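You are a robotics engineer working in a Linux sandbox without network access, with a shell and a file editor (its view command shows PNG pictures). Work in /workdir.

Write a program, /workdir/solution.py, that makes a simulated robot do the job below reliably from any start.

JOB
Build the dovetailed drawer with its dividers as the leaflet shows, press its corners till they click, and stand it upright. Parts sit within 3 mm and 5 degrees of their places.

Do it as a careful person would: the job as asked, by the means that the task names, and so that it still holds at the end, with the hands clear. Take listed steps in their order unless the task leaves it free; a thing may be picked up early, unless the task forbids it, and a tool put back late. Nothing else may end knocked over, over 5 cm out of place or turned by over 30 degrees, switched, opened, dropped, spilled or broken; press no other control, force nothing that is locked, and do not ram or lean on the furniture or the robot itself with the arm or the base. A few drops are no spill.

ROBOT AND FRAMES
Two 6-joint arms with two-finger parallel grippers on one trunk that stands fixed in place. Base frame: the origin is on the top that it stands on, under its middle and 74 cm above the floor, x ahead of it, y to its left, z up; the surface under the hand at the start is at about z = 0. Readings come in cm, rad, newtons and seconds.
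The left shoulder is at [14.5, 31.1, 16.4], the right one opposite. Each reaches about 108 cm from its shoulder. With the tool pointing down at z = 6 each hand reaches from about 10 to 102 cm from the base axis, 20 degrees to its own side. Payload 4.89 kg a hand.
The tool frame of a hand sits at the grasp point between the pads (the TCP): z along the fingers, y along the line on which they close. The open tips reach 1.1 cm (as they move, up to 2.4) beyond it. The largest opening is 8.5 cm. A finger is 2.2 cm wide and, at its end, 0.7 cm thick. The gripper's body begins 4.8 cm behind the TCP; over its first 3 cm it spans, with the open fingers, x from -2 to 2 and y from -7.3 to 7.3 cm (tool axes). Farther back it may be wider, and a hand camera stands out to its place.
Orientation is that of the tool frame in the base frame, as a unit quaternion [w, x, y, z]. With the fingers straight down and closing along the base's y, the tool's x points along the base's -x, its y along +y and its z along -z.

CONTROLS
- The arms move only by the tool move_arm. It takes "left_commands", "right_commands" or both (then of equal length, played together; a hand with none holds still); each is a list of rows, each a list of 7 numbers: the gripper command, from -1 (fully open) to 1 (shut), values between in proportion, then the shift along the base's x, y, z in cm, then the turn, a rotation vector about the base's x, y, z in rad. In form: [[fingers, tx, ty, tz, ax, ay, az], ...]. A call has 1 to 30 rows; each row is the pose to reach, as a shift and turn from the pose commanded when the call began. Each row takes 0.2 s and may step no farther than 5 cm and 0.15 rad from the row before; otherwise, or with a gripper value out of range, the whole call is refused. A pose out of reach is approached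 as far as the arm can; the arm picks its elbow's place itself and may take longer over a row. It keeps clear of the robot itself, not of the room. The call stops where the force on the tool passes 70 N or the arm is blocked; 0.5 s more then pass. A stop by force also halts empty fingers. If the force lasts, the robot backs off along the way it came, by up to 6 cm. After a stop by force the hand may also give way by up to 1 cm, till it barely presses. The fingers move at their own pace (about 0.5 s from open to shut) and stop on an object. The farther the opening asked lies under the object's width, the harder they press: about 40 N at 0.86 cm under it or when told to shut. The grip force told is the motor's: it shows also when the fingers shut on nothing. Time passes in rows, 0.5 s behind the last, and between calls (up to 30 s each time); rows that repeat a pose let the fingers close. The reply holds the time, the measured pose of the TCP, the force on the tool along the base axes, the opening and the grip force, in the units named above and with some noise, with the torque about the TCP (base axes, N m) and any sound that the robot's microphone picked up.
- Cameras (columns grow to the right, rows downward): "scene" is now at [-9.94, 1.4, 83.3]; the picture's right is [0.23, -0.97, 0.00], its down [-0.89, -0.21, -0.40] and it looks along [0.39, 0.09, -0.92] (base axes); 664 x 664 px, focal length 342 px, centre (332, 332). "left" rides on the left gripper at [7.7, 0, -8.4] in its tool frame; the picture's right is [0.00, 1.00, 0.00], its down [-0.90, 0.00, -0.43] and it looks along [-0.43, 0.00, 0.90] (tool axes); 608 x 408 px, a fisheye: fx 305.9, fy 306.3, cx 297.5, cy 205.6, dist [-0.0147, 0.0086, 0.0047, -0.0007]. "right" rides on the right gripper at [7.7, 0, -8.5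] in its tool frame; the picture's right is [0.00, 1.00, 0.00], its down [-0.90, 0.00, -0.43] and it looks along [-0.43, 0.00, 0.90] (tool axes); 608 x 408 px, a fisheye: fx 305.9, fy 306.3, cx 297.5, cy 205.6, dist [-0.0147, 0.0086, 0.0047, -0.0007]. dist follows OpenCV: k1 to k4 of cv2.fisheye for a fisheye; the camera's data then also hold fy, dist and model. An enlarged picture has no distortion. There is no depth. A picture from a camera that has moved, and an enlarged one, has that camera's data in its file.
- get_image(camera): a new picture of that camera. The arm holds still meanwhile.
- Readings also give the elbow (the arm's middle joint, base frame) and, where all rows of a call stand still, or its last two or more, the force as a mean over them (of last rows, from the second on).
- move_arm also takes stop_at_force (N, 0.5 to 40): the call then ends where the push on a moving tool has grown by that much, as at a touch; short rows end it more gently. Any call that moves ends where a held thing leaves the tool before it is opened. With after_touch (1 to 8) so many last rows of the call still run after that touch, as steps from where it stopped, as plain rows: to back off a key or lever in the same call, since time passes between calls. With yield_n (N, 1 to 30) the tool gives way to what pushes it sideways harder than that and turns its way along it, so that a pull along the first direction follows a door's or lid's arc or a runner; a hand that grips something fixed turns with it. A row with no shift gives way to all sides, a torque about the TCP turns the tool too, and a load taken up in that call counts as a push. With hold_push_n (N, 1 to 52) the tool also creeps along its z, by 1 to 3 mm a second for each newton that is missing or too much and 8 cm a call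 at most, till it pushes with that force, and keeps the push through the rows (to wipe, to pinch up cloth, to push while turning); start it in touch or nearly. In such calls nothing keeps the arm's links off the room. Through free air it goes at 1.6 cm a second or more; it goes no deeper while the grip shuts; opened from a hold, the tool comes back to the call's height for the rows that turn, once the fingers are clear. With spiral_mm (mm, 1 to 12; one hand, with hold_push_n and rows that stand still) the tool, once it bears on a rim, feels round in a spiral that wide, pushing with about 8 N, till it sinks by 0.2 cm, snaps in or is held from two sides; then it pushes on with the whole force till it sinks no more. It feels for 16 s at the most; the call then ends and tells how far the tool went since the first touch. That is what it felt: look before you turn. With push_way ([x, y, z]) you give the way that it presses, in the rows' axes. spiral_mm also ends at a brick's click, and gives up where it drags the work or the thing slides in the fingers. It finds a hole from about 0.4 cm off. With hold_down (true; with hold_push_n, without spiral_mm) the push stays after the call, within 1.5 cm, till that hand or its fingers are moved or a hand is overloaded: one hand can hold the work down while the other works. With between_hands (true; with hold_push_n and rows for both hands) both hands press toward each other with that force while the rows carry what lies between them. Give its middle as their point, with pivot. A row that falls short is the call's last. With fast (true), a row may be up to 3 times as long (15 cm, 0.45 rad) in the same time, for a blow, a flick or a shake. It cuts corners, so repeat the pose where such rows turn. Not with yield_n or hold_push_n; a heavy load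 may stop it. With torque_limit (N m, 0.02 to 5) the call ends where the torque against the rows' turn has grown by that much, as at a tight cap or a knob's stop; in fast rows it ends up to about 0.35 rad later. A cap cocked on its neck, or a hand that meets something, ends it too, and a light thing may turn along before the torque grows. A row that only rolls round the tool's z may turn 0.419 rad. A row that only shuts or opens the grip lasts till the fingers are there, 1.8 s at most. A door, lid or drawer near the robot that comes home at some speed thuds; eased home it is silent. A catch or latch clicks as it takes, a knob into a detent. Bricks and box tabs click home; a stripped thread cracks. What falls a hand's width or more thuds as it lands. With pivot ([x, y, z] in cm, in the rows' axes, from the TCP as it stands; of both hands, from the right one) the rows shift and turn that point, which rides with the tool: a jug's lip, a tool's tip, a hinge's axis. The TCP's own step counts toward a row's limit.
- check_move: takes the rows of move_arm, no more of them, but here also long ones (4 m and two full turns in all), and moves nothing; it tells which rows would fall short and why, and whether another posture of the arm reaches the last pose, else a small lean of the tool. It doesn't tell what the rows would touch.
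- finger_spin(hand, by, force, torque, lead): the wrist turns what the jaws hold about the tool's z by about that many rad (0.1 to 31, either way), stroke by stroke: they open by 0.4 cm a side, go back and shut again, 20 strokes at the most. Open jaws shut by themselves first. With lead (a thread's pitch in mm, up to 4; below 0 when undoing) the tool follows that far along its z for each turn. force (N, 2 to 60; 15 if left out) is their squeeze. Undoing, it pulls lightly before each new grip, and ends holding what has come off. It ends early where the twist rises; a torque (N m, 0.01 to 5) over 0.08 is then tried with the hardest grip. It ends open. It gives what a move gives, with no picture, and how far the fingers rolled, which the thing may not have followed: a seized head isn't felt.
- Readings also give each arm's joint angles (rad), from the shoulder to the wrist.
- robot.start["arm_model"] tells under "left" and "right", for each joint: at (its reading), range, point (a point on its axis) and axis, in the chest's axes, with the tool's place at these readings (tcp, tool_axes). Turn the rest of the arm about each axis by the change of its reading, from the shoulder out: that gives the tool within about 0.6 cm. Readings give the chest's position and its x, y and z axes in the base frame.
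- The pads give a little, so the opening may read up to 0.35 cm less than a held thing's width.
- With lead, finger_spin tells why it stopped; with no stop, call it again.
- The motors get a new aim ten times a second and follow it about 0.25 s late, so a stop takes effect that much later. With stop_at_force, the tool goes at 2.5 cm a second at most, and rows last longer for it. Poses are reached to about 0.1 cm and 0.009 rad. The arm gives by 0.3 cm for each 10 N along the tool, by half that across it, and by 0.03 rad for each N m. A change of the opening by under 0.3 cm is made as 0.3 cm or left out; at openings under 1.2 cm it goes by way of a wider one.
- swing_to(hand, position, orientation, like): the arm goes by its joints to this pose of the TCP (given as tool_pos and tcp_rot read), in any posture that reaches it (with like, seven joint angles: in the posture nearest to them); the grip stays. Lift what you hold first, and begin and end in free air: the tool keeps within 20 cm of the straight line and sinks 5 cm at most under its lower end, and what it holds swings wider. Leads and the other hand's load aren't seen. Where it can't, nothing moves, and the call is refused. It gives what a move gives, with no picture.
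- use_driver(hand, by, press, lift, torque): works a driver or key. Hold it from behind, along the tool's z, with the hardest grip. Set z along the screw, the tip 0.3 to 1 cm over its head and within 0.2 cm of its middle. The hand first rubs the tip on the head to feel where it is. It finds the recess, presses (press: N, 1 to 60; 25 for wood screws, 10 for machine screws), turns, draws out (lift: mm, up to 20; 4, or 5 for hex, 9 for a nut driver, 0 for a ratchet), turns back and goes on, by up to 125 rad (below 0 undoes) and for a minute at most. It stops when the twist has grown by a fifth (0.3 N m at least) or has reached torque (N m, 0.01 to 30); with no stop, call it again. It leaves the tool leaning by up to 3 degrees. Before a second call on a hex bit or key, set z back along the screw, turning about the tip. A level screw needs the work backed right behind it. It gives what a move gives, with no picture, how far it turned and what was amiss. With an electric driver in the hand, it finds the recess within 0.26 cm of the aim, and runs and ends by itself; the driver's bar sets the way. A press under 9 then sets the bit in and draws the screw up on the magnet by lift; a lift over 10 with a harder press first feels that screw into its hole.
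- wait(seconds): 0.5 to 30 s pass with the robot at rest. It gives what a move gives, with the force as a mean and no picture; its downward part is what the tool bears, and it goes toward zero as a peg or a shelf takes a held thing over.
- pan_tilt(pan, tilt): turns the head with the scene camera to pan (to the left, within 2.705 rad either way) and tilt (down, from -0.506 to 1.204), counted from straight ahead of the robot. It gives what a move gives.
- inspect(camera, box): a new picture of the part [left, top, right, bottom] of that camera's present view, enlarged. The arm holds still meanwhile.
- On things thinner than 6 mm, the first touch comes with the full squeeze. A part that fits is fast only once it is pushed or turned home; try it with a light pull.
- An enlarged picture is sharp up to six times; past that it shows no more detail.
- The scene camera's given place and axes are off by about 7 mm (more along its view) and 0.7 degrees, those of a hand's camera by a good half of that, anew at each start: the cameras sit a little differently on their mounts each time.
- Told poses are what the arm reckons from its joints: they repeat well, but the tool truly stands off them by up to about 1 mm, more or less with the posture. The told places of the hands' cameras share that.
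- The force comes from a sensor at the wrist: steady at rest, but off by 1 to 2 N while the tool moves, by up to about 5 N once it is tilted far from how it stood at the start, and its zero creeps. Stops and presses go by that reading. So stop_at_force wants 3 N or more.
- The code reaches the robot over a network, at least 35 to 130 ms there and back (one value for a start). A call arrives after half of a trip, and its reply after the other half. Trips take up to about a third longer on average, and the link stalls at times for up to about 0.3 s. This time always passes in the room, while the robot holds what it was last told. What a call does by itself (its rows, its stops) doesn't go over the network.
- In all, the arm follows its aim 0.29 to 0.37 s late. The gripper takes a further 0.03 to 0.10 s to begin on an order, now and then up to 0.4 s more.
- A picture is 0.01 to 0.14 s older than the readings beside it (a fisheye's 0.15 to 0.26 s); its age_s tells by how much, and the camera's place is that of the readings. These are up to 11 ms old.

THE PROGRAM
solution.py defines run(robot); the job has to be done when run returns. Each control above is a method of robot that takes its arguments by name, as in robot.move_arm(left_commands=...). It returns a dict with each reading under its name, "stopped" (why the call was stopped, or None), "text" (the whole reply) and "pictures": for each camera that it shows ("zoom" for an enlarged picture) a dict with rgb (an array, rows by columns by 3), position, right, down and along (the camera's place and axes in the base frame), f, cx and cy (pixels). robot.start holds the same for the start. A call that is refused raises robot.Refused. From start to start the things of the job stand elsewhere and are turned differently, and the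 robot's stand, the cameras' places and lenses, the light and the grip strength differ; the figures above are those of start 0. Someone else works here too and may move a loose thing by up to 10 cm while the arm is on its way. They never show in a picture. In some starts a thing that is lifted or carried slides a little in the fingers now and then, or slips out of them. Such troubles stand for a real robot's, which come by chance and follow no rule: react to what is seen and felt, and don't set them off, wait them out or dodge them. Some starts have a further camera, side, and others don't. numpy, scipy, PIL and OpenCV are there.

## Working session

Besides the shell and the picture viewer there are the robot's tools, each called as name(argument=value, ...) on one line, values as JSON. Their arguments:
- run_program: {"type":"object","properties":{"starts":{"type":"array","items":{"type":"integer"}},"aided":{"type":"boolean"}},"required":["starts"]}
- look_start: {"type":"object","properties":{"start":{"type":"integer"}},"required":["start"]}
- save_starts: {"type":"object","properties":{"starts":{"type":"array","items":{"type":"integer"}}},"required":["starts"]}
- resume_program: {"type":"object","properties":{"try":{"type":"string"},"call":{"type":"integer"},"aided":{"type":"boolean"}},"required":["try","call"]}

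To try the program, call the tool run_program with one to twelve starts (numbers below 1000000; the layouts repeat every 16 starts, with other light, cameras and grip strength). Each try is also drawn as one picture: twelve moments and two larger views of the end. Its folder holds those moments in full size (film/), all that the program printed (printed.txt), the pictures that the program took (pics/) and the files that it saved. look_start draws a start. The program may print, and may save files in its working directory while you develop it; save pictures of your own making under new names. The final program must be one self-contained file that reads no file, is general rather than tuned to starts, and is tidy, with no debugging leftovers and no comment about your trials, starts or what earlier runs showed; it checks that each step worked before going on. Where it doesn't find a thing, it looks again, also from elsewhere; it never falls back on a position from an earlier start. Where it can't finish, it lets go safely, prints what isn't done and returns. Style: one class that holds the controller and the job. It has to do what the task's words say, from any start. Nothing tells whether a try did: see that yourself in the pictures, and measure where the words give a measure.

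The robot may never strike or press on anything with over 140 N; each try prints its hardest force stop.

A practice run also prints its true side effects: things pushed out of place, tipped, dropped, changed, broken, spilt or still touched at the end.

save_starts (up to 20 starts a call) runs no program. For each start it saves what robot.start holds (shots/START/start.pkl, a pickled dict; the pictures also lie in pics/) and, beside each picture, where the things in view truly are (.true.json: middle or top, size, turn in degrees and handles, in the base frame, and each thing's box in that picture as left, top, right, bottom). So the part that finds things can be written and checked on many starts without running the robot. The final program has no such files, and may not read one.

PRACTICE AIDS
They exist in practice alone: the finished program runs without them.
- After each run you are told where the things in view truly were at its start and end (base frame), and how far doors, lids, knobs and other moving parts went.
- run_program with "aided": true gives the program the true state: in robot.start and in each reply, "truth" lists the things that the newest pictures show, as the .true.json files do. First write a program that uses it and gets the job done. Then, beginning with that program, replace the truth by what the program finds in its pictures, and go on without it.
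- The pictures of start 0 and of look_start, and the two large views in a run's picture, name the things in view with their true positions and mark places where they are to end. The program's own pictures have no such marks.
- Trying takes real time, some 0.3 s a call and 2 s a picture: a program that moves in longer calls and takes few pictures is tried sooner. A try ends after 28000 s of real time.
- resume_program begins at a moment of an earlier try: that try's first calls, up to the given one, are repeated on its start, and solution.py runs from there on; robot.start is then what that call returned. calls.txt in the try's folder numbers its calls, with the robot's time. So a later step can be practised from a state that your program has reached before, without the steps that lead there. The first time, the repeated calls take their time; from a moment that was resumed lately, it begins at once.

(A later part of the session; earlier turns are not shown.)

run_program(starts=[0])

```text
start 0: the program ran to its end; ended at 1 s after 8 calls; force stops 0; side effects: none; picture: runs/003_start0/film.png
truly, at the start (base frame, cm): left drawer side middle [31.9, 9.3, 0.7], turned 156.0 degrees; drawer bottom middle [45.2, -27.3, 9.9], turned 101.0 degrees; long divider middle [21.2, -14.1, 2.9], turned 13.0 degrees; short divider middle [22.8, -21.5, 2.9], turned 13.0 degrees; long divider middle [22.0, -17.8, 2.9], turned 13.0 degrees; short divider middle [23.7, -25.2, 2.9], turned 13.0 degrees; drawer front middle [30.4, 31.5, 1.5], turned -86.0 degrees; drawer back middle [29.2, 40.9, 0.5], turned -84.0 degrees; right drawer side middle [25.7, 57.0, 0.5], turned 140.0 degrees; drawer leaflet middle [62.9, 20.1, 13.3], turned -76.0 degrees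; bottom holder middle [45.0, -27.3, 1.7], turned 11.0 degrees; carpenter pencil middle [70.0, 52.0, 0.4], turned 75.0 degrees; board holder middle [22.4, -19.6, 1.4], turned -77.0 degrees
truly, at the end (base frame, cm): left drawer side middle [31.9, 9.3, 0.7], turned 156.0 degrees; drawer bottom middle [45.2, -27.3, 9.9], turned 101.0 degrees; long divider middle [21.2, -14.1, 2.9], turned 13.0 degrees; short divider middle [22.8, -21.5, 2.9], turned 13.0 degrees; long divider middle [22.0, -17.8, 2.9], turned 13.0 degrees; short divider middle [23.7, -25.2, 2.9], turned 13.0 degrees; drawer front middle [30.4, 31.5, 1.5], turned -86.0 degrees; drawer back middle [29.2, 40.9, 0.5], turned -84.0 degrees; right drawer side middle [25.7, 57.0, 0.5], turned 140.0 degrees; drawer leaflet middle [62.9, 20.1, 13.3], turned -76.0 degrees; bottom holder middle [45.0, -27.3, 1.7], turned 11.0 degrees; carpenter pencil middle [70.0, 52.0, 0.4], turned 75.0 degrees; board holder middle [22.4, -19.6, 1.4], turned -77.0 degrees
['Refused', '__class__', '__delattr__', '__dict__', '__dir__', '__doc__', '__eq__', '__firstlineno__', '__format__', '__ge__', '__getattr__', '__getattribute__', '__getstate__', '__gt__', '__hash__', '__init__', '__init_subclass__', '__le__', '__lt__', '__module__', '__ne__', '__new__', '__reduce__', '__reduce_ex__', '__repr__', '__setattr__', '__sizeof__', '__static_attributes__', '__str__', '__subclasshook__', '__weakref__', '_answer', '_n', 'start']
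3.79 times; it has an f, cx and cy of its own
0.81 times; it has an f, cx and cy of its own dict_keys(['zoom']) {'position': array([39.79,  0.6 , 32.76]), 'right': array([-0.e+00,  1.e+00,  2.e-04]), 'down': array([ 9.029e-01, -1.000e-04,  4.299e-01]), 'along': array([ 4.299e-01,  2.000e-04, -9.029e-01]), 'f': 249.3, 'cx': 73.2, 'cy': 73.2, 'age_s': 0.207, 'rgb': (608, 608, 3)}
```

```bash
cd /workdir; ls -R runs/003_start0; cat runs/003_start0/calls.txt
```

```text
runs/003_start0:
calls.txt
film
film.png
pics
printed.txt
solution.py

runs/003_start0/film:
00_0s.png
01_0s.png
02_0s.png
03_0s.png
04_0s.png
05_0s.png
06_1s.png
07_1s.png
08_1s.png
09_1s.png
10_1s.png
11_1s.png

runs/003_start0/pics:
000_left.json
000_left.png
000_right.json
000_right.png
000_scene.json
000_scene.png
001_zoom.json
001_zoom.png
002_zoom.json
002_zoom.png
003_zoom.json
003_zoom.png
004_zoom.json
004_zoom.png
005_zoom.json
005_zoom.png
006_zoom.json
006_zoom.png
007_zoom.json
007_zoom.png
008_zoom.json
008_zoom.png
1 0.1 s inspect
2 0.2 s inspect
3 0.2 s inspect
4 0.3 s inspect
5 0.4 s inspect
6 0.5 s inspect
7 0.5 s inspect
8 0.6 s inspect
```

View /workdir/runs/003_start0/pics/001_zoom.png

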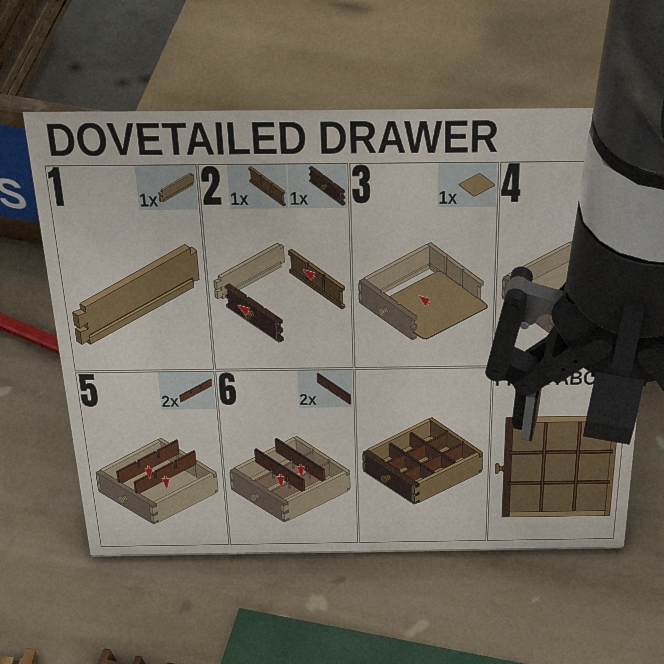

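View /workdir/runs/003_start0/pics/002_zoom.png

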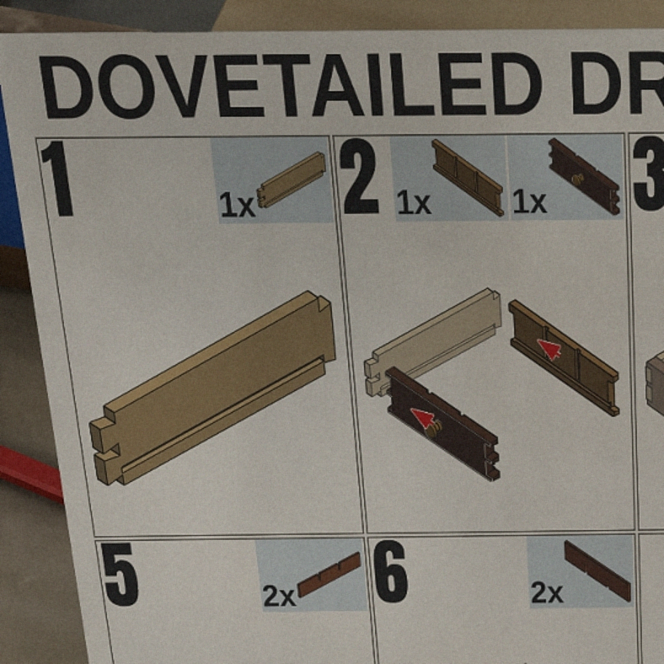

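View /workdir/runs/003_start0/pics/006_zoom.png

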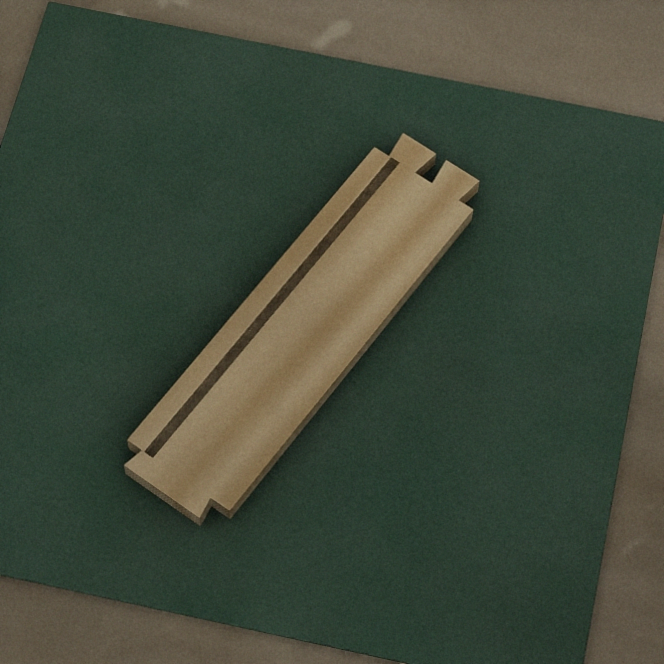

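View /workdir/runs/003_start0/pics/007_zoom.png

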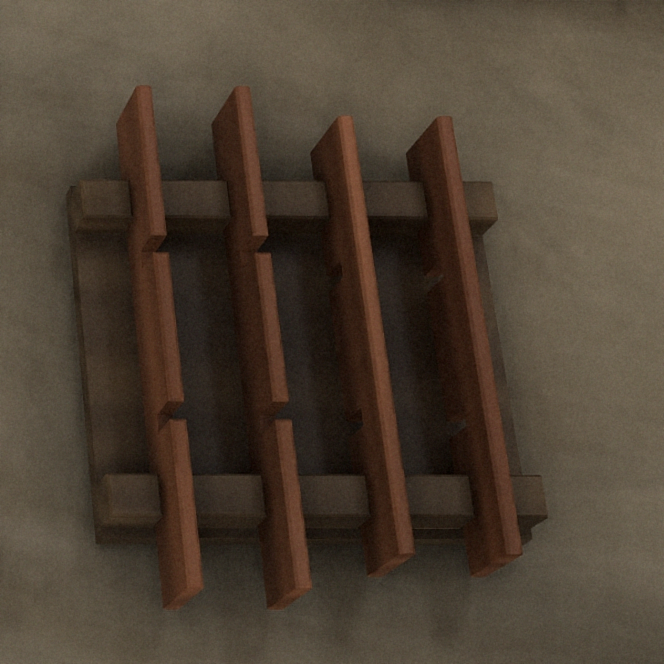

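View /workdir/runs/003_start0/film.png

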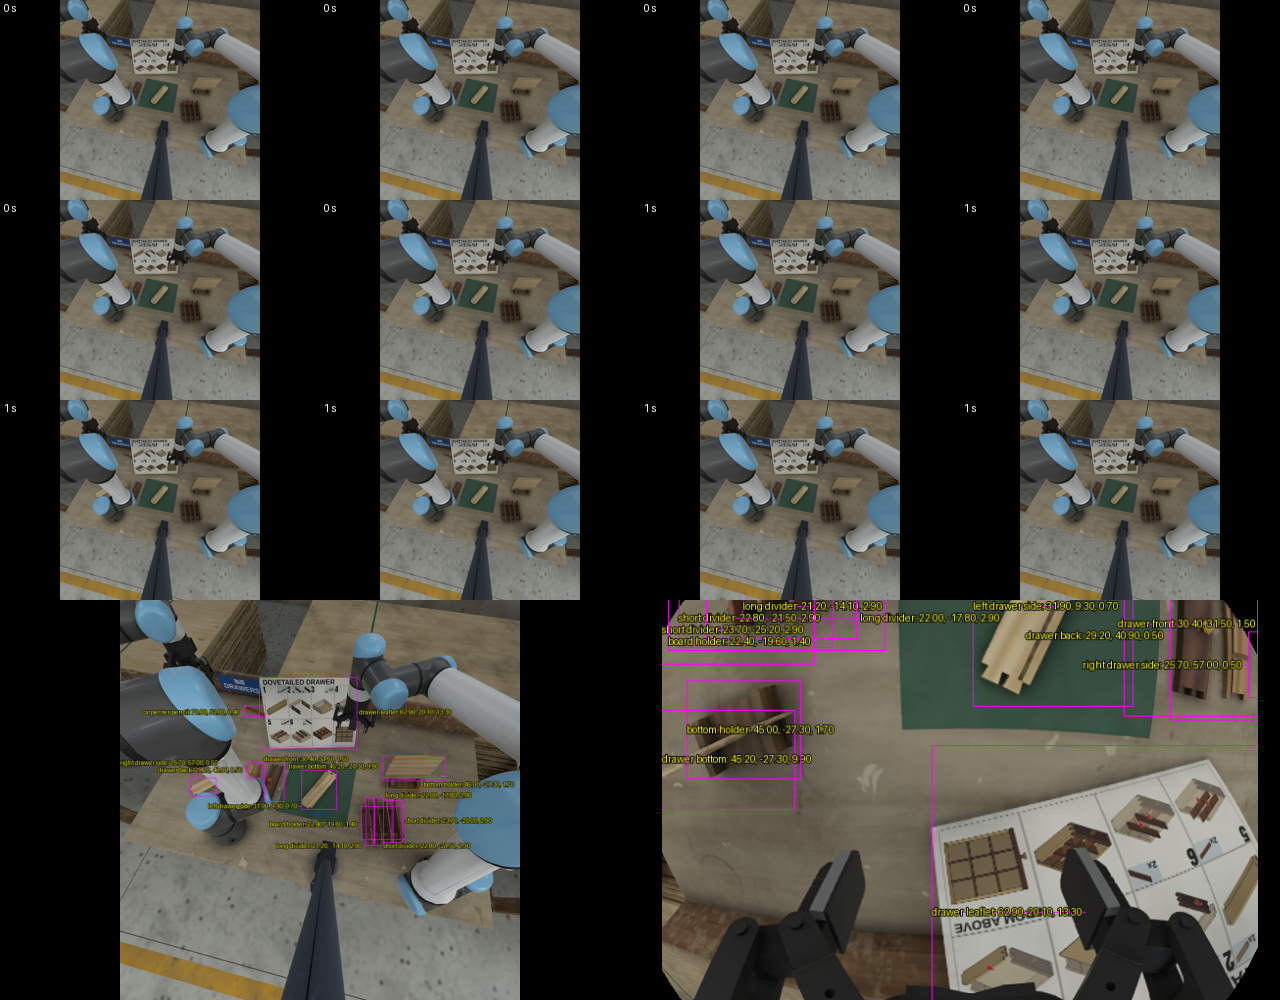

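```bash
mkdir -p /workdir/dev; cd /workdir; cat > dev/lib0.py <<'EOF'
import numpy as np, os
from scipy.spatial.transform import Rotation as Rot
def Rq(q): return Rot.from_quat([q[1],q[2],q[3],q[0]]).as_matrix()
def Rv(v): return Rot.from_rotvec(v).as_matrix()
def rv(R): return Rot.from_matrix(R).as_rotvec()
DOWN=np.diag([-1.,1,-1])
def Rz(a): return Rv([0,0,np.radians(a)])
def Ry(a): return Rv([0,np.radians(a),0])
def Rx(a): return Rv([np.radians(a),0,0])
CAMP=np.array([7.7,0,-8.45]); CAMR=np.array([[0,1,0],[-0.903,0,-0.43],[-0.43,0,0.903]]).T
class Bot:
    def __init__(s,robot):
        s.r=robot; s.last=robot.start; s.g={'left':-1,'right':-1}
    def pose(s,h): return np.array(s.last[h+'_tool_pos']),Rq(s.last[h+'_tcp_rot'])
    def go(s,h,p,R=None,g=None,step=4.0,**kw):
        p0,R0=s.pose(h)
        if R is None:R=R0
        if g is not None:s.g[h]=g
        d=np.array(p)-p0; w=rv(R@R0.T)
        n=int(max(1,np.ceil(np.linalg.norm(d)/step),np.ceil(np.linalg.norm(w)/0.13)))
        k=0
        while k<n:
            m=min(30,n-k)
            rows=[[s.g[h],*(d*(i+1)/n),*(w*(i+1)/n)] for i in range(m)]
            s.last=s.r.move_arm(**{h+'_commands':[[float(x) for x in r] for r in rows]},**kw)
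            k+=m
            if s.last['stopped']: print('stopped',s.last['stopped']);break
        p1,R1=s.pose(h)
        print(h,'go',np.round(p,2),'err',np.round(p1-p,2),np.round(rv(R1@R.T),3), s.last[h+'_joint angles'], list(s.last.get('pictures',{})))
        return s.last
    def look(s,h,target,dist,R):
        c=np.array(target)-dist*(R@CAMR[:,2])
        return s.go(h,c-R@CAMP,R)
    def zoom(s,cam,box):
        r=s.r.inspect(camera=cam,box=[int(b) for b in box]); print(r['text']); return r['pictures']['zoom']
def proj(c,P):
    d=np.atleast_2d(P)-c['position']; x,y,z=d@c['right'],d@c['down'],d@c['along']
    if c.get('model')=='fisheye':
        r=np.hypot(x,y);t=np.arctan2(r,z);k=c['dist'];td=t*(1+k[0]*t**2+k[1]*t**4+k[2]*t**6+k[3]*t**8)
        s=td/np.maximum(r,1e-9);return np.c_[c['cx']+c['f']*x*s,c['cy']+c['fy']*y*s]
    return np.c_[c['cx']+c['f']*x/z,c['cy']+c['f']*y/z]
EOF
cat > solution.py <<'EOF'
import sys,os
sys.path.insert(0,'/workdir/dev')
print(os.getcwd())
from lib0 import *
def run(robot):
    b=Bot(robot)
    r=b.go('right',[40,-15,32])
    print(r['text'])
    b.zoom('scene',[305,140,395,200]); b.zoom('scene',[232,190,322,250]); b.zoom('scene',[305,190,395,250])
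    b.look('left',[28,43,0],32,Ry(25)@DOWN)
    r=robot.get_image(camera='left')
    b.zoom('left',[100,0,500,400])
    b.look('right',[45,-27,5],35,Ry(-15)@DOWN)
    r=robot.get_image(camera='right')
    b.zoom('right',[100,0,500,400])
EOF
```

```text
(no output)
```

run_program(starts=[0])

```text
start 0: the program ran to its end; ended at 6 s after 10 calls; force stops 0; side effects: none; picture: runs/004_start0/film.png
truly, at the start (base frame, cm): left drawer side middle [31.9, 9.3, 0.7], turned 156.0 degrees; drawer bottom middle [45.2, -27.3, 9.9], turned 101.0 degrees; long divider middle [21.2, -14.1, 2.9], turned 13.0 degrees; short divider middle [22.8, -21.5, 2.9], turned 13.0 degrees; long divider middle [22.0, -17.8, 2.9], turned 13.0 degrees; short divider middle [23.7, -25.2, 2.9], turned 13.0 degrees; drawer front middle [30.4, 31.5, 1.5], turned -86.0 degrees; drawer back middle [29.2, 40.9, 0.5], turned -84.0 degrees; right drawer side middle [25.7, 57.0, 0.5], turned 140.0 degrees; drawer leaflet middle [62.9, 20.1, 13.3], turned -76.0 degrees; bottom holder middle [45.0, -27.3, 1.7], turned 11.0 degrees; carpenter pencil middle [70.0, 52.0, 0.4], turned 75.0 degrees; board holder middle [22.4, -19.6, 1.4], turned -77.0 degrees
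truly, at the end (base frame, cm): left drawer side middle [31.9, 9.3, 0.7], turned 156.0 degrees; drawer bottom middle [45.2, -27.3, 9.9], turned 101.0 degrees; long divider middle [21.2, -14.1, 2.9], turned 13.0 degrees; short divider middle [22.8, -21.5, 2.9], turned 13.0 degrees; long divider middle [22.0, -17.8, 2.9], turned 13.0 degrees; short divider middle [23.7, -25.2, 2.9], turned 13.0 degrees; drawer front middle [30.4, 31.5, 1.5], turned -86.0 degrees; drawer back middle [29.2, 40.9, 0.5], turned -84.0 degrees; right drawer side middle [25.7, 57.0, 0.5], turned 140.0 degrees; board holder middle [22.4, -19.6, 1.4], turned -77.0 degrees; bottom holder middle [45.0, -27.3, 1.7], turned 11.0 degrees; drawer leaflet middle [62.9, 20.1, 13.3], turned -76.0 degrees; carpenter pencil middle [70.0, 52.0, 0.4], turned 75.0 degrees
/workdir/runs/004_start0
right go [ 40 -15  32] err [-0.05  0.03 -0.05] [ 0.004 -0.002  0.   ] [0.358, -0.188, 0.0, 1.812, 1.627, 1.569, 0.358] []
clock: 1.7
left_tool_pos: [49.51, 58.9, 31.45]
left_tcp_rot: [0.0, 0.0, 1.0, 0.0]
left_force: [0.4, 0.0, 0.1]
left_ft_torque: [0.01, 0.07, -0.01]
left_gripper_width: 8.51
left_grasp_force: 0.1
left_joint angles: [-0.661, -0.103, 0.0, 1.751, 1.648, 1.571, -0.661]
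left_elbow: [3.01, 38.79, 58.71]
right_tool_pos: [39.95, -14.97, 31.95]
right_tcp_rot: [0.001, 0.0, 1.0, 0.002]
right_force: [0.1, 0.3, -0.1]
right_ft_torque: [-0.04, 0.02, 0.01]
right_gripper_width: 8.51
right_grasp_force: 0.0
right_joint angles: [0.358, -0.188, 0.0, 1.812, 1.627, 1.569, 0.358]
right_elbow: [-1.7, -44.12, 58.19]
right joints allow a turn about the tool's z of: [2.618, -3.316]
chest position: [0.01, 0.01, 16.4]
chest axes: [[1.0, -0.0001, 0.0], [0.0001, 1.0, 0.0], [0.0, 0.0, 1.0]]
head pan, tilt: [0.227, 1.159]
7.38 times; it has an f, cx and cy of its own
7.38 times; it has an f, cx and cy of its own
7.38 times; it has an f, cx and cy of its own
left go [31.15 43.   21.09] err [-0.05  0.01 -0.03] [ 0.    -0.001  0.   ] [-0.417, -0.351, 0.0, 2.164, 1.412, 1.744, -0.382] []
1.04 times; it has an f, cx and cy of its own
right go [ 31.91 -27.    25.46] err [ 0.01 -0.02  0.01] [-0.     0.003  0.002] [0.077, -0.719, 0.0, 2.342, 1.881, 1.588, 0.072] []
1.04 times; it has an f, cx and cy of its own
```

```bash
cd /workdir; ls runs/004_start0/pics; cat > dev/mont.py <<'EOF'
import sys
from PIL import Image
def mont(files,out,cols=2,size=None):
    ims=[Image.open(f).convert('RGB') for f in files]
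    if size: ims=[i.resize((size,int(size*i.height/i.width))) for i in ims]
    w=max(i.width for i in ims);h=max(i.height for i in ims)
    rows=(len(ims)+cols-1)//cols
    M=Image.new('RGB',(w*cols,h*rows))
    for k,i in enumerate(ims): M.paste(i,((k%cols)*w,(k//cols)*h))
    M.save(out)
if __name__=='__main__':
    mont(sys.argv[3:],'/workdir/pics/m.png',int(sys.argv[1]),int(sys.argv[2]) or None)
EOF
cd runs/004_start0/pics; python3 /workdir/dev/mont.py 2 0 *_zoom.png
```

```text
000_left.json
000_left.png
000_right.json
000_right.png
000_scene.json
000_scene.png
002_zoom.json
002_zoom.png
003_zoom.json
003_zoom.png
004_zoom.json
004_zoom.png
006_left.json
006_left.png
007_zoom.json
007_zoom.png
010_right.json
010_right.png
011_zoom.json
011_zoom.png
```

View /workdir/pics/m.png

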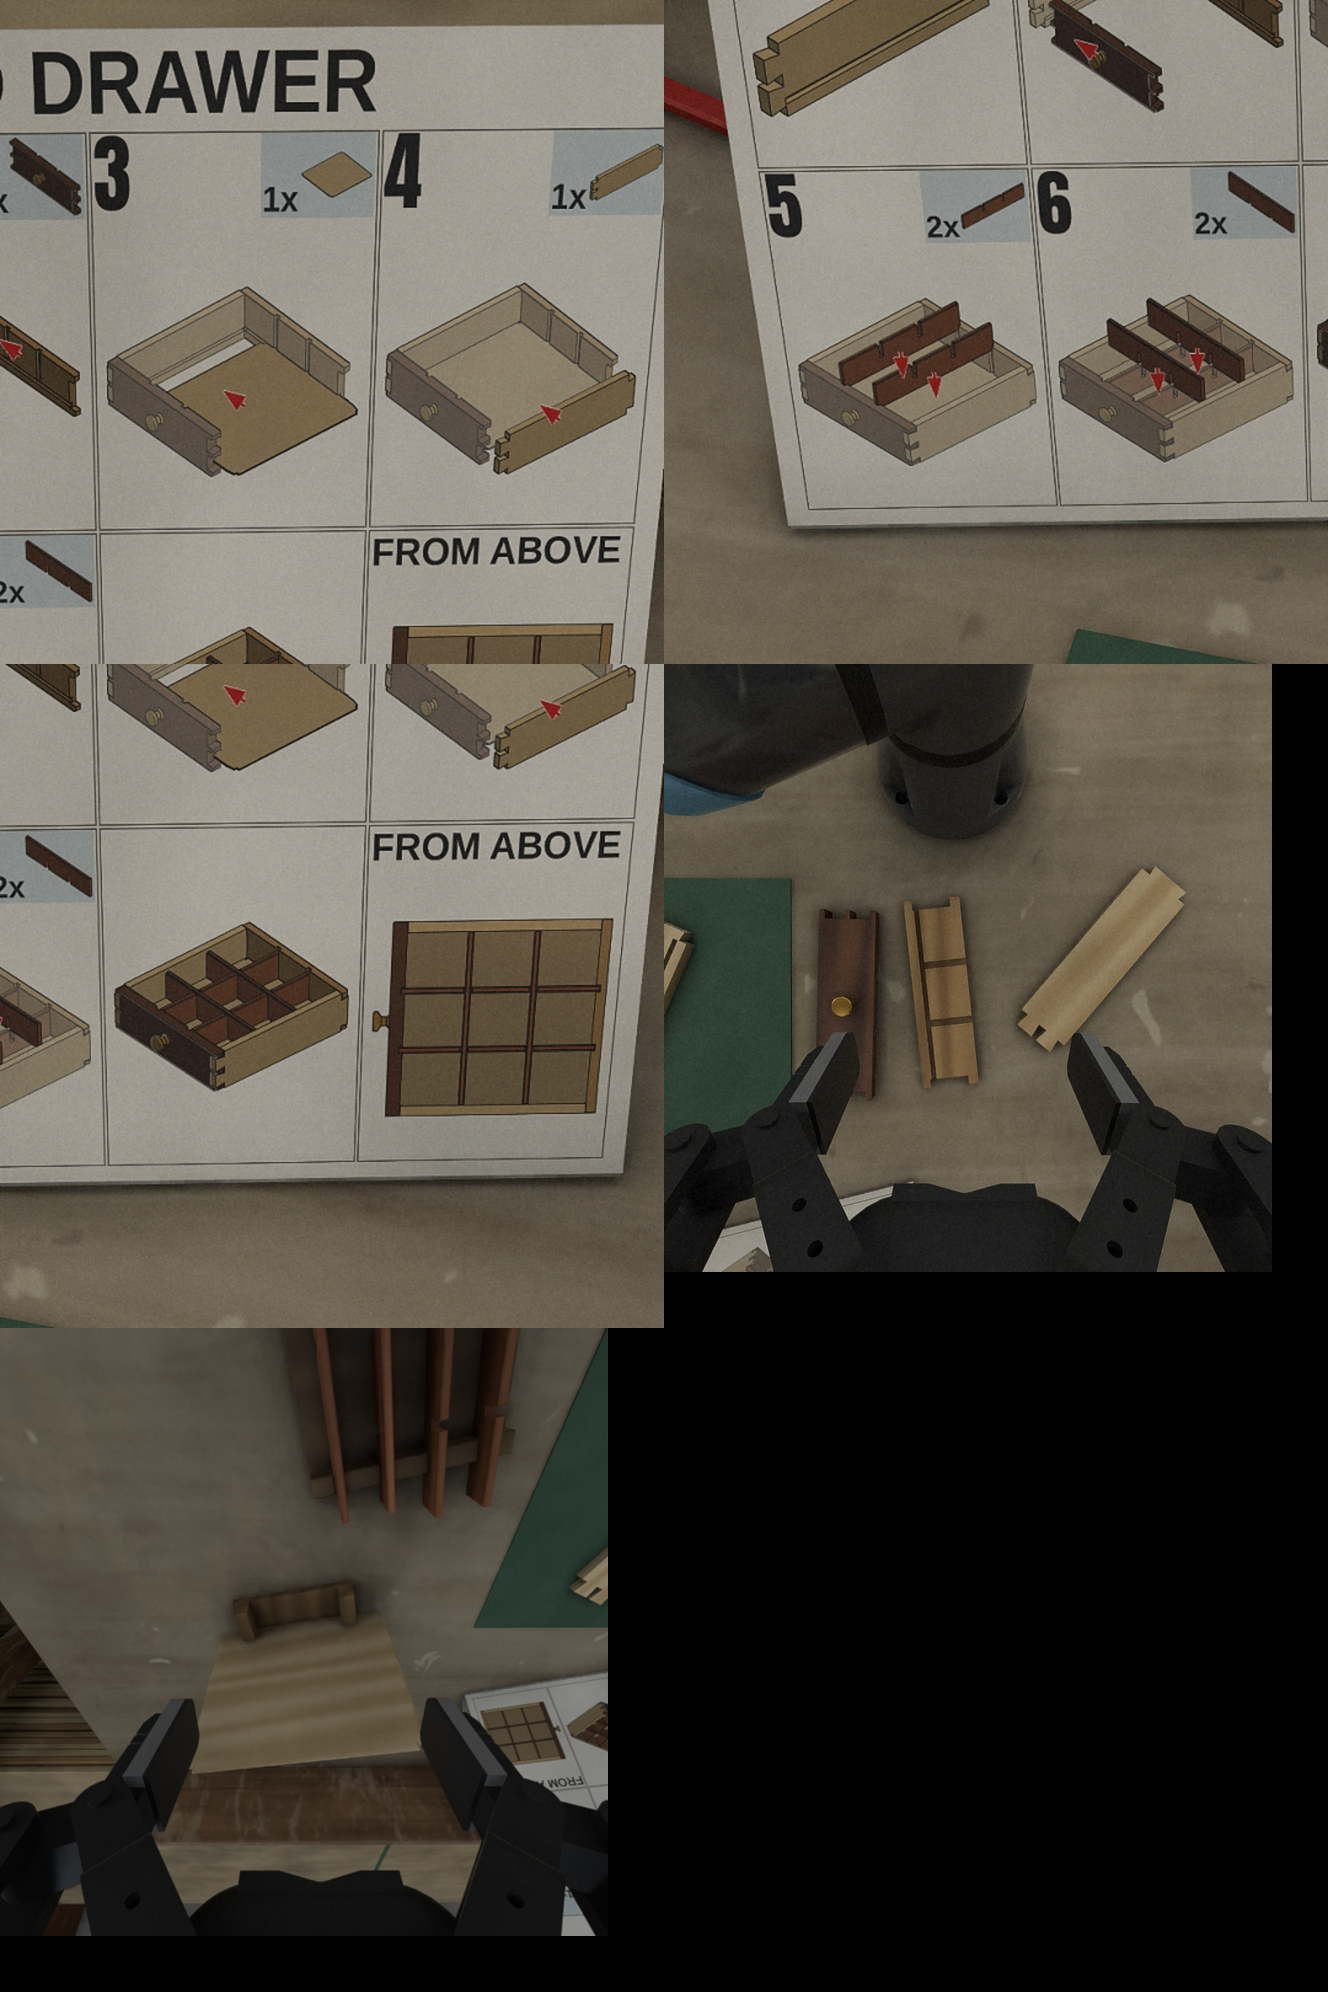

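```bash
cd /workdir; python3 - <<'EOF'
from PIL import Image
M=Image.new('RGB',(4*500,4*300))
for s in range(16):
    im=Image.open(f'shots/{s}/pics/000_scene.png').crop((100,150,600,450))
    M.paste(im,((s%4)*500,(s//4)*300))
M.save('pics/m.png')
EOF
cat > solution.py <<'EOF'
import sys,os
sys.path.insert(0,'/workdir/dev')
from lib0 import *
def shots(b,h,pts,half=60):
    c=b.r.get_image(camera=h)['pictures'][h]
    for p in pts:
        u,v=proj(c,np.array(p))[0]
        b.zoom(h,[max(0,u-half),max(0,v-half),min(608,u+half),min(408,v+half)])
def run(robot):
    b=Bot(robot)
    b.go('right',[40,-20,32])
    def ends(c,yaw,L,z):
        d=np.array([np.cos(np.radians(yaw)),np.sin(np.radians(yaw)),0]);c=np.array([c[0],c[1],z]);return c+d*L,c-d*L
    parts=[ends([31.9,9.3],156,10,1.2),ends([30.4,31.5],4,9,1.4),ends([29.2,40.9],6,9,1.0),ends([25.7,57],140,10,1.0)]
    b.go('left',[36,43,25])
    for pr in parts:
        for p in pr:
            b.look('left',p,22,Ry(25.5)@DOWN)
            shots(b,'left',[p],55)
EOF
```

```text
(no output)
```

View /workdir/pics/m.png

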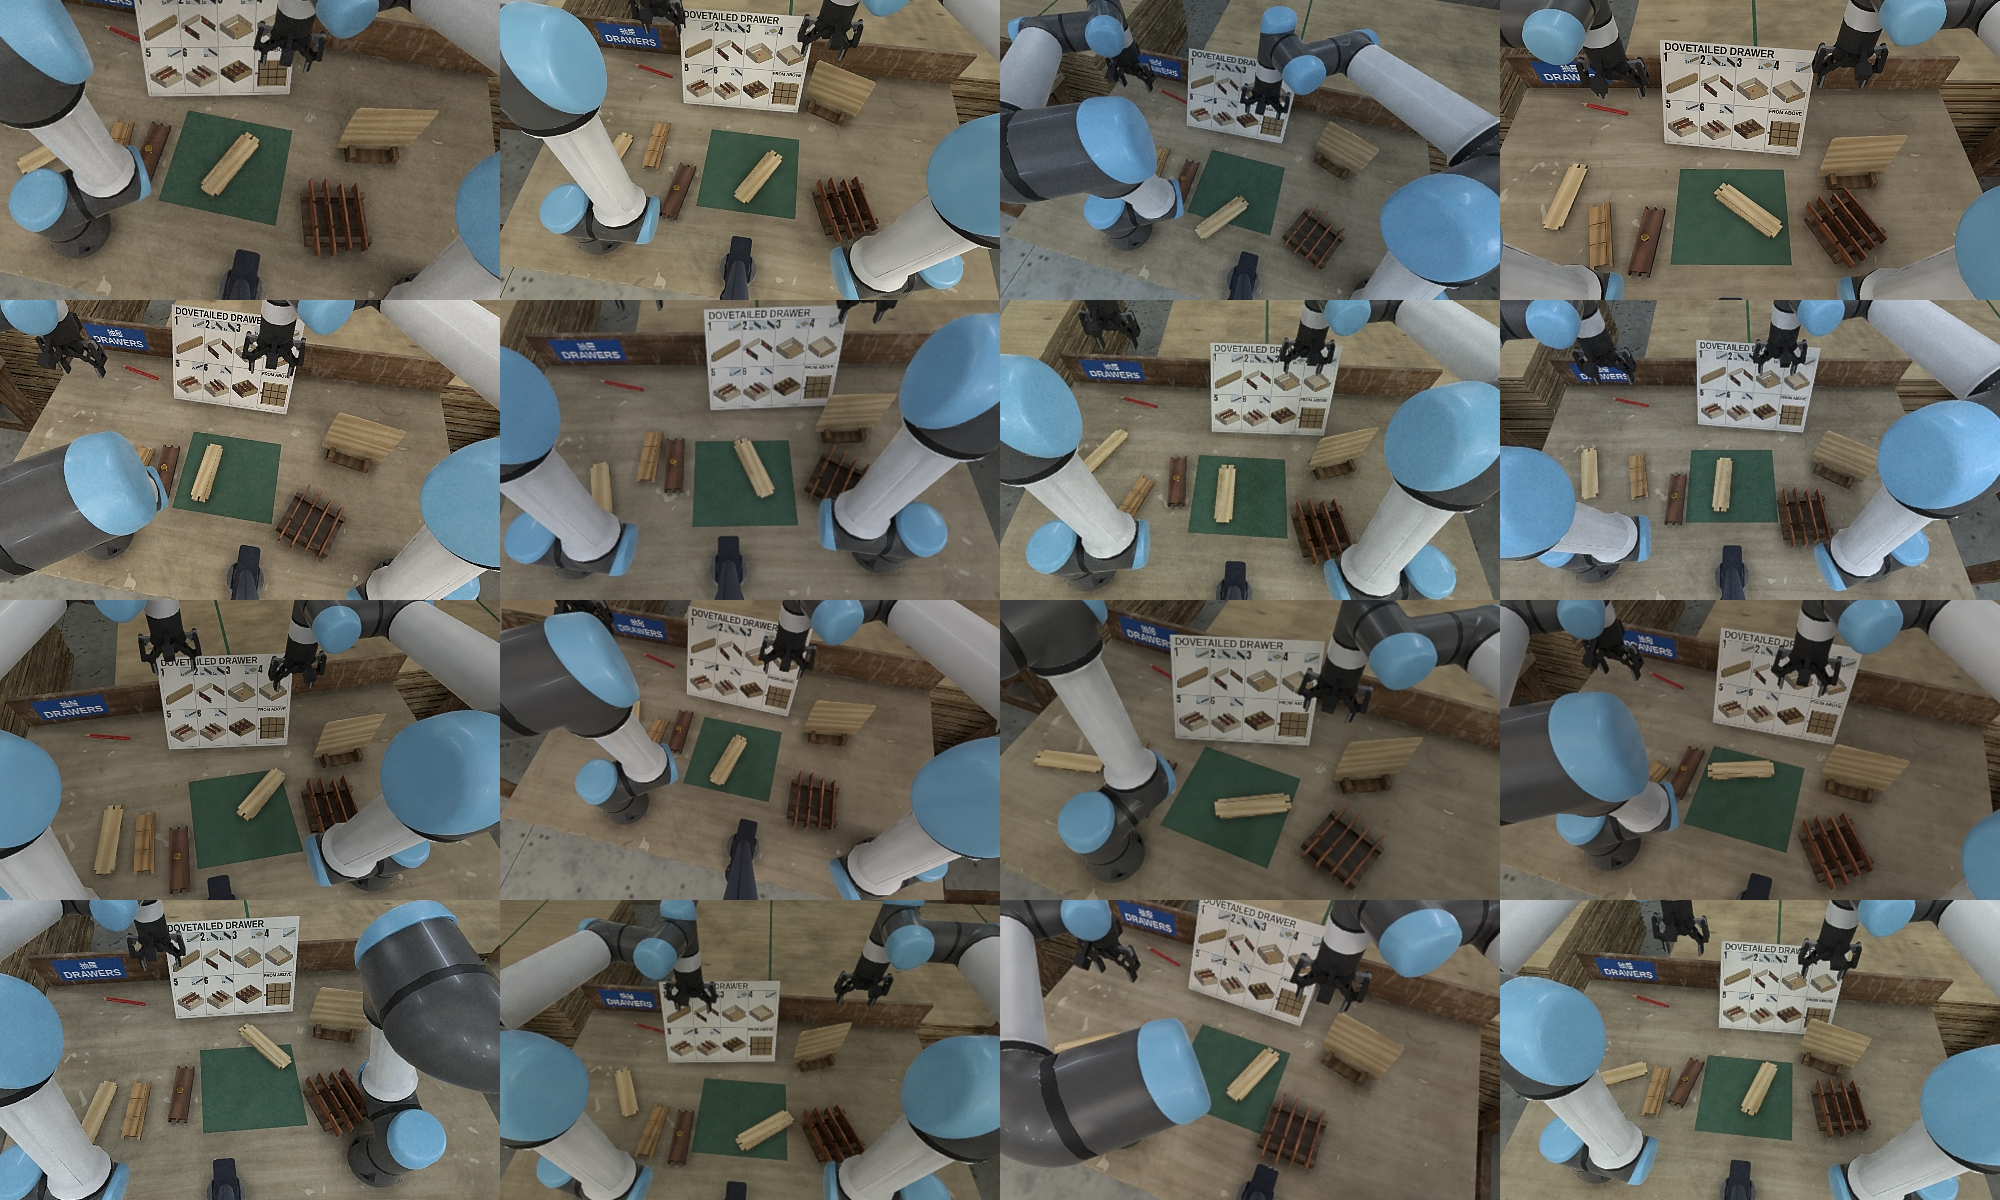

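run_program(starts=[0])

```text
start 0: the program ran to its end; ended at 20 s after 26 calls; force stops 0; side effects: none; picture: runs/005_start0/film.png
truly, at the start (base frame, cm): left drawer side middle [31.9, 9.3, 0.7], turned 156.0 degrees; drawer bottom middle [45.2, -27.3, 9.9], turned 101.0 degrees; long divider middle [21.2, -14.1, 2.9], turned 13.0 degrees; short divider middle [22.8, -21.5, 2.9], turned 13.0 degrees; long divider middle [22.0, -17.8, 2.9], turned 13.0 degrees; short divider middle [23.7, -25.2, 2.9], turned 13.0 degrees; drawer front middle [30.4, 31.5, 1.5], turned -86.0 degrees; drawer back middle [29.2, 40.9, 0.5], turned -84.0 degrees; right drawer side middle [25.7, 57.0, 0.5], turned 140.0 degrees; drawer leaflet middle [62.9, 20.1, 13.3], turned -76.0 degrees; bottom holder middle [45.0, -27.3, 1.7], turned 11.0 degrees; carpenter pencil middle [70.0, 52.0, 0.4], turned 75.0 degrees; board holder middle [22.4, -19.6, 1.4], turned -77.0 degrees
truly, at the end (base frame, cm): left drawer side middle [31.9, 9.3, 0.7], turned 156.0 degrees; drawer bottom middle [45.2, -27.3, 9.9], turned 101.0 degrees; long divider middle [21.2, -14.1, 2.9], turned 13.0 degrees; short divider middle [22.8, -21.5, 2.9], turned 13.0 degrees; long divider middle [22.0, -17.8, 2.9], turned 13.0 degrees; short divider middle [23.7, -25.2, 2.9], turned 13.0 degrees; drawer front middle [30.4, 31.5, 1.5], turned -86.0 degrees; drawer back middle [29.2, 40.9, 0.5], turned -84.0 degrees; right drawer side middle [25.7, 57.0, 0.5], turned 140.0 degrees; bottom holder middle [45.0, -27.3, 1.7], turned 11.0 degrees; carpenter pencil middle [70.0, 52.0, 0.4], turned 75.0 degrees; board holder middle [22.4, -19.6, 1.4], turned -77.0 degrees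; drawer leaflet middle [62.9, 20.1, 13.3], turned -76.0 degrees
right go [ 40 -20  32] err [-0.04  0.    0.02] [ 0.004 -0.002  0.   ] [0.236, -0.264, 0.0, 1.868, 1.606, 1.567, 0.236] []
left go [36 43 25] err [-0.01  0.01 -0.02] [ 0.002 -0.002  0.   ] [-0.496, -0.552, 0.0, 2.21, 1.662, 1.573, -0.496] []
left go [26.09 13.37 12.26] err [-0.04 -0.03  0.07] [ 0.006  0.001 -0.001] [0.431, -0.066, 0.0, 2.192, 1.716, 1.395, 0.394] []
5.40 times; it has an f, cx and cy of its own
left go [44.36  5.23 12.26] err [ 0.04  0.04 -0.07] [-0.002  0.001  0.   ] [0.422, 0.375, 0.0, 1.672, 1.637, 1.391, 0.384] []
5.40 times; it has an f, cx and cy of its own
left go [42.7  32.13 12.46] err [-0.08 -0.04 -0.  ] [-0.01  -0.004  0.002] [-0.08, 0.08, 0.0, 2.032, 1.669, 1.595, -0.073] []
5.41 times; it has an f, cx and cy of its own
left go [24.75 30.87 12.46] err [ 0.06  0.04 -0.03] [0.002 0.003 0.002] [-0.079, -0.382, 0.0, 2.409, 1.58, 1.606, -0.07] []
5.40 times; it has an f, cx and cy of its own
left go [41.48 41.84 12.06] err [ 0.06 -0.    0.04] [0.    0.009 0.   ] [-0.291, 0.044, 0.0, 2.087, 1.693, 1.696, -0.264] []
5.40 times; it has an f, cx and cy of its own
left go [23.58 39.96 12.06] err [-0.09 -0.05 -0.  ] [ 0.002 -0.012  0.002] [-0.428, -0.515, 0.0, 2.492, 1.578, 1.747, -0.391] []
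5.40 times; it has an f, cx and cy of its own
left go [21.37 63.43 12.06] err [-0.01  0.06 -0.01] [-0.005  0.001 -0.003] [-1.107, -0.284, 0.0, 2.426, 1.927, 1.965, -1.068] []
5.40 times; it has an f, cx and cy of its own
left go [36.69 50.57 12.06] err [ 0.1  -0.08 -0.03] [ 0.01   0.007 -0.   ] [-0.522, -0.052, 0.0, 2.194, 1.747, 1.798, -0.473] []
5.40 times; it has an f, cx and cy of its own
```

```bash
cd /workdir/runs/005_start0/pics; python3 /workdir/dev/mont.py 3 0 *_zoom.png
```

```text
(no output)
```

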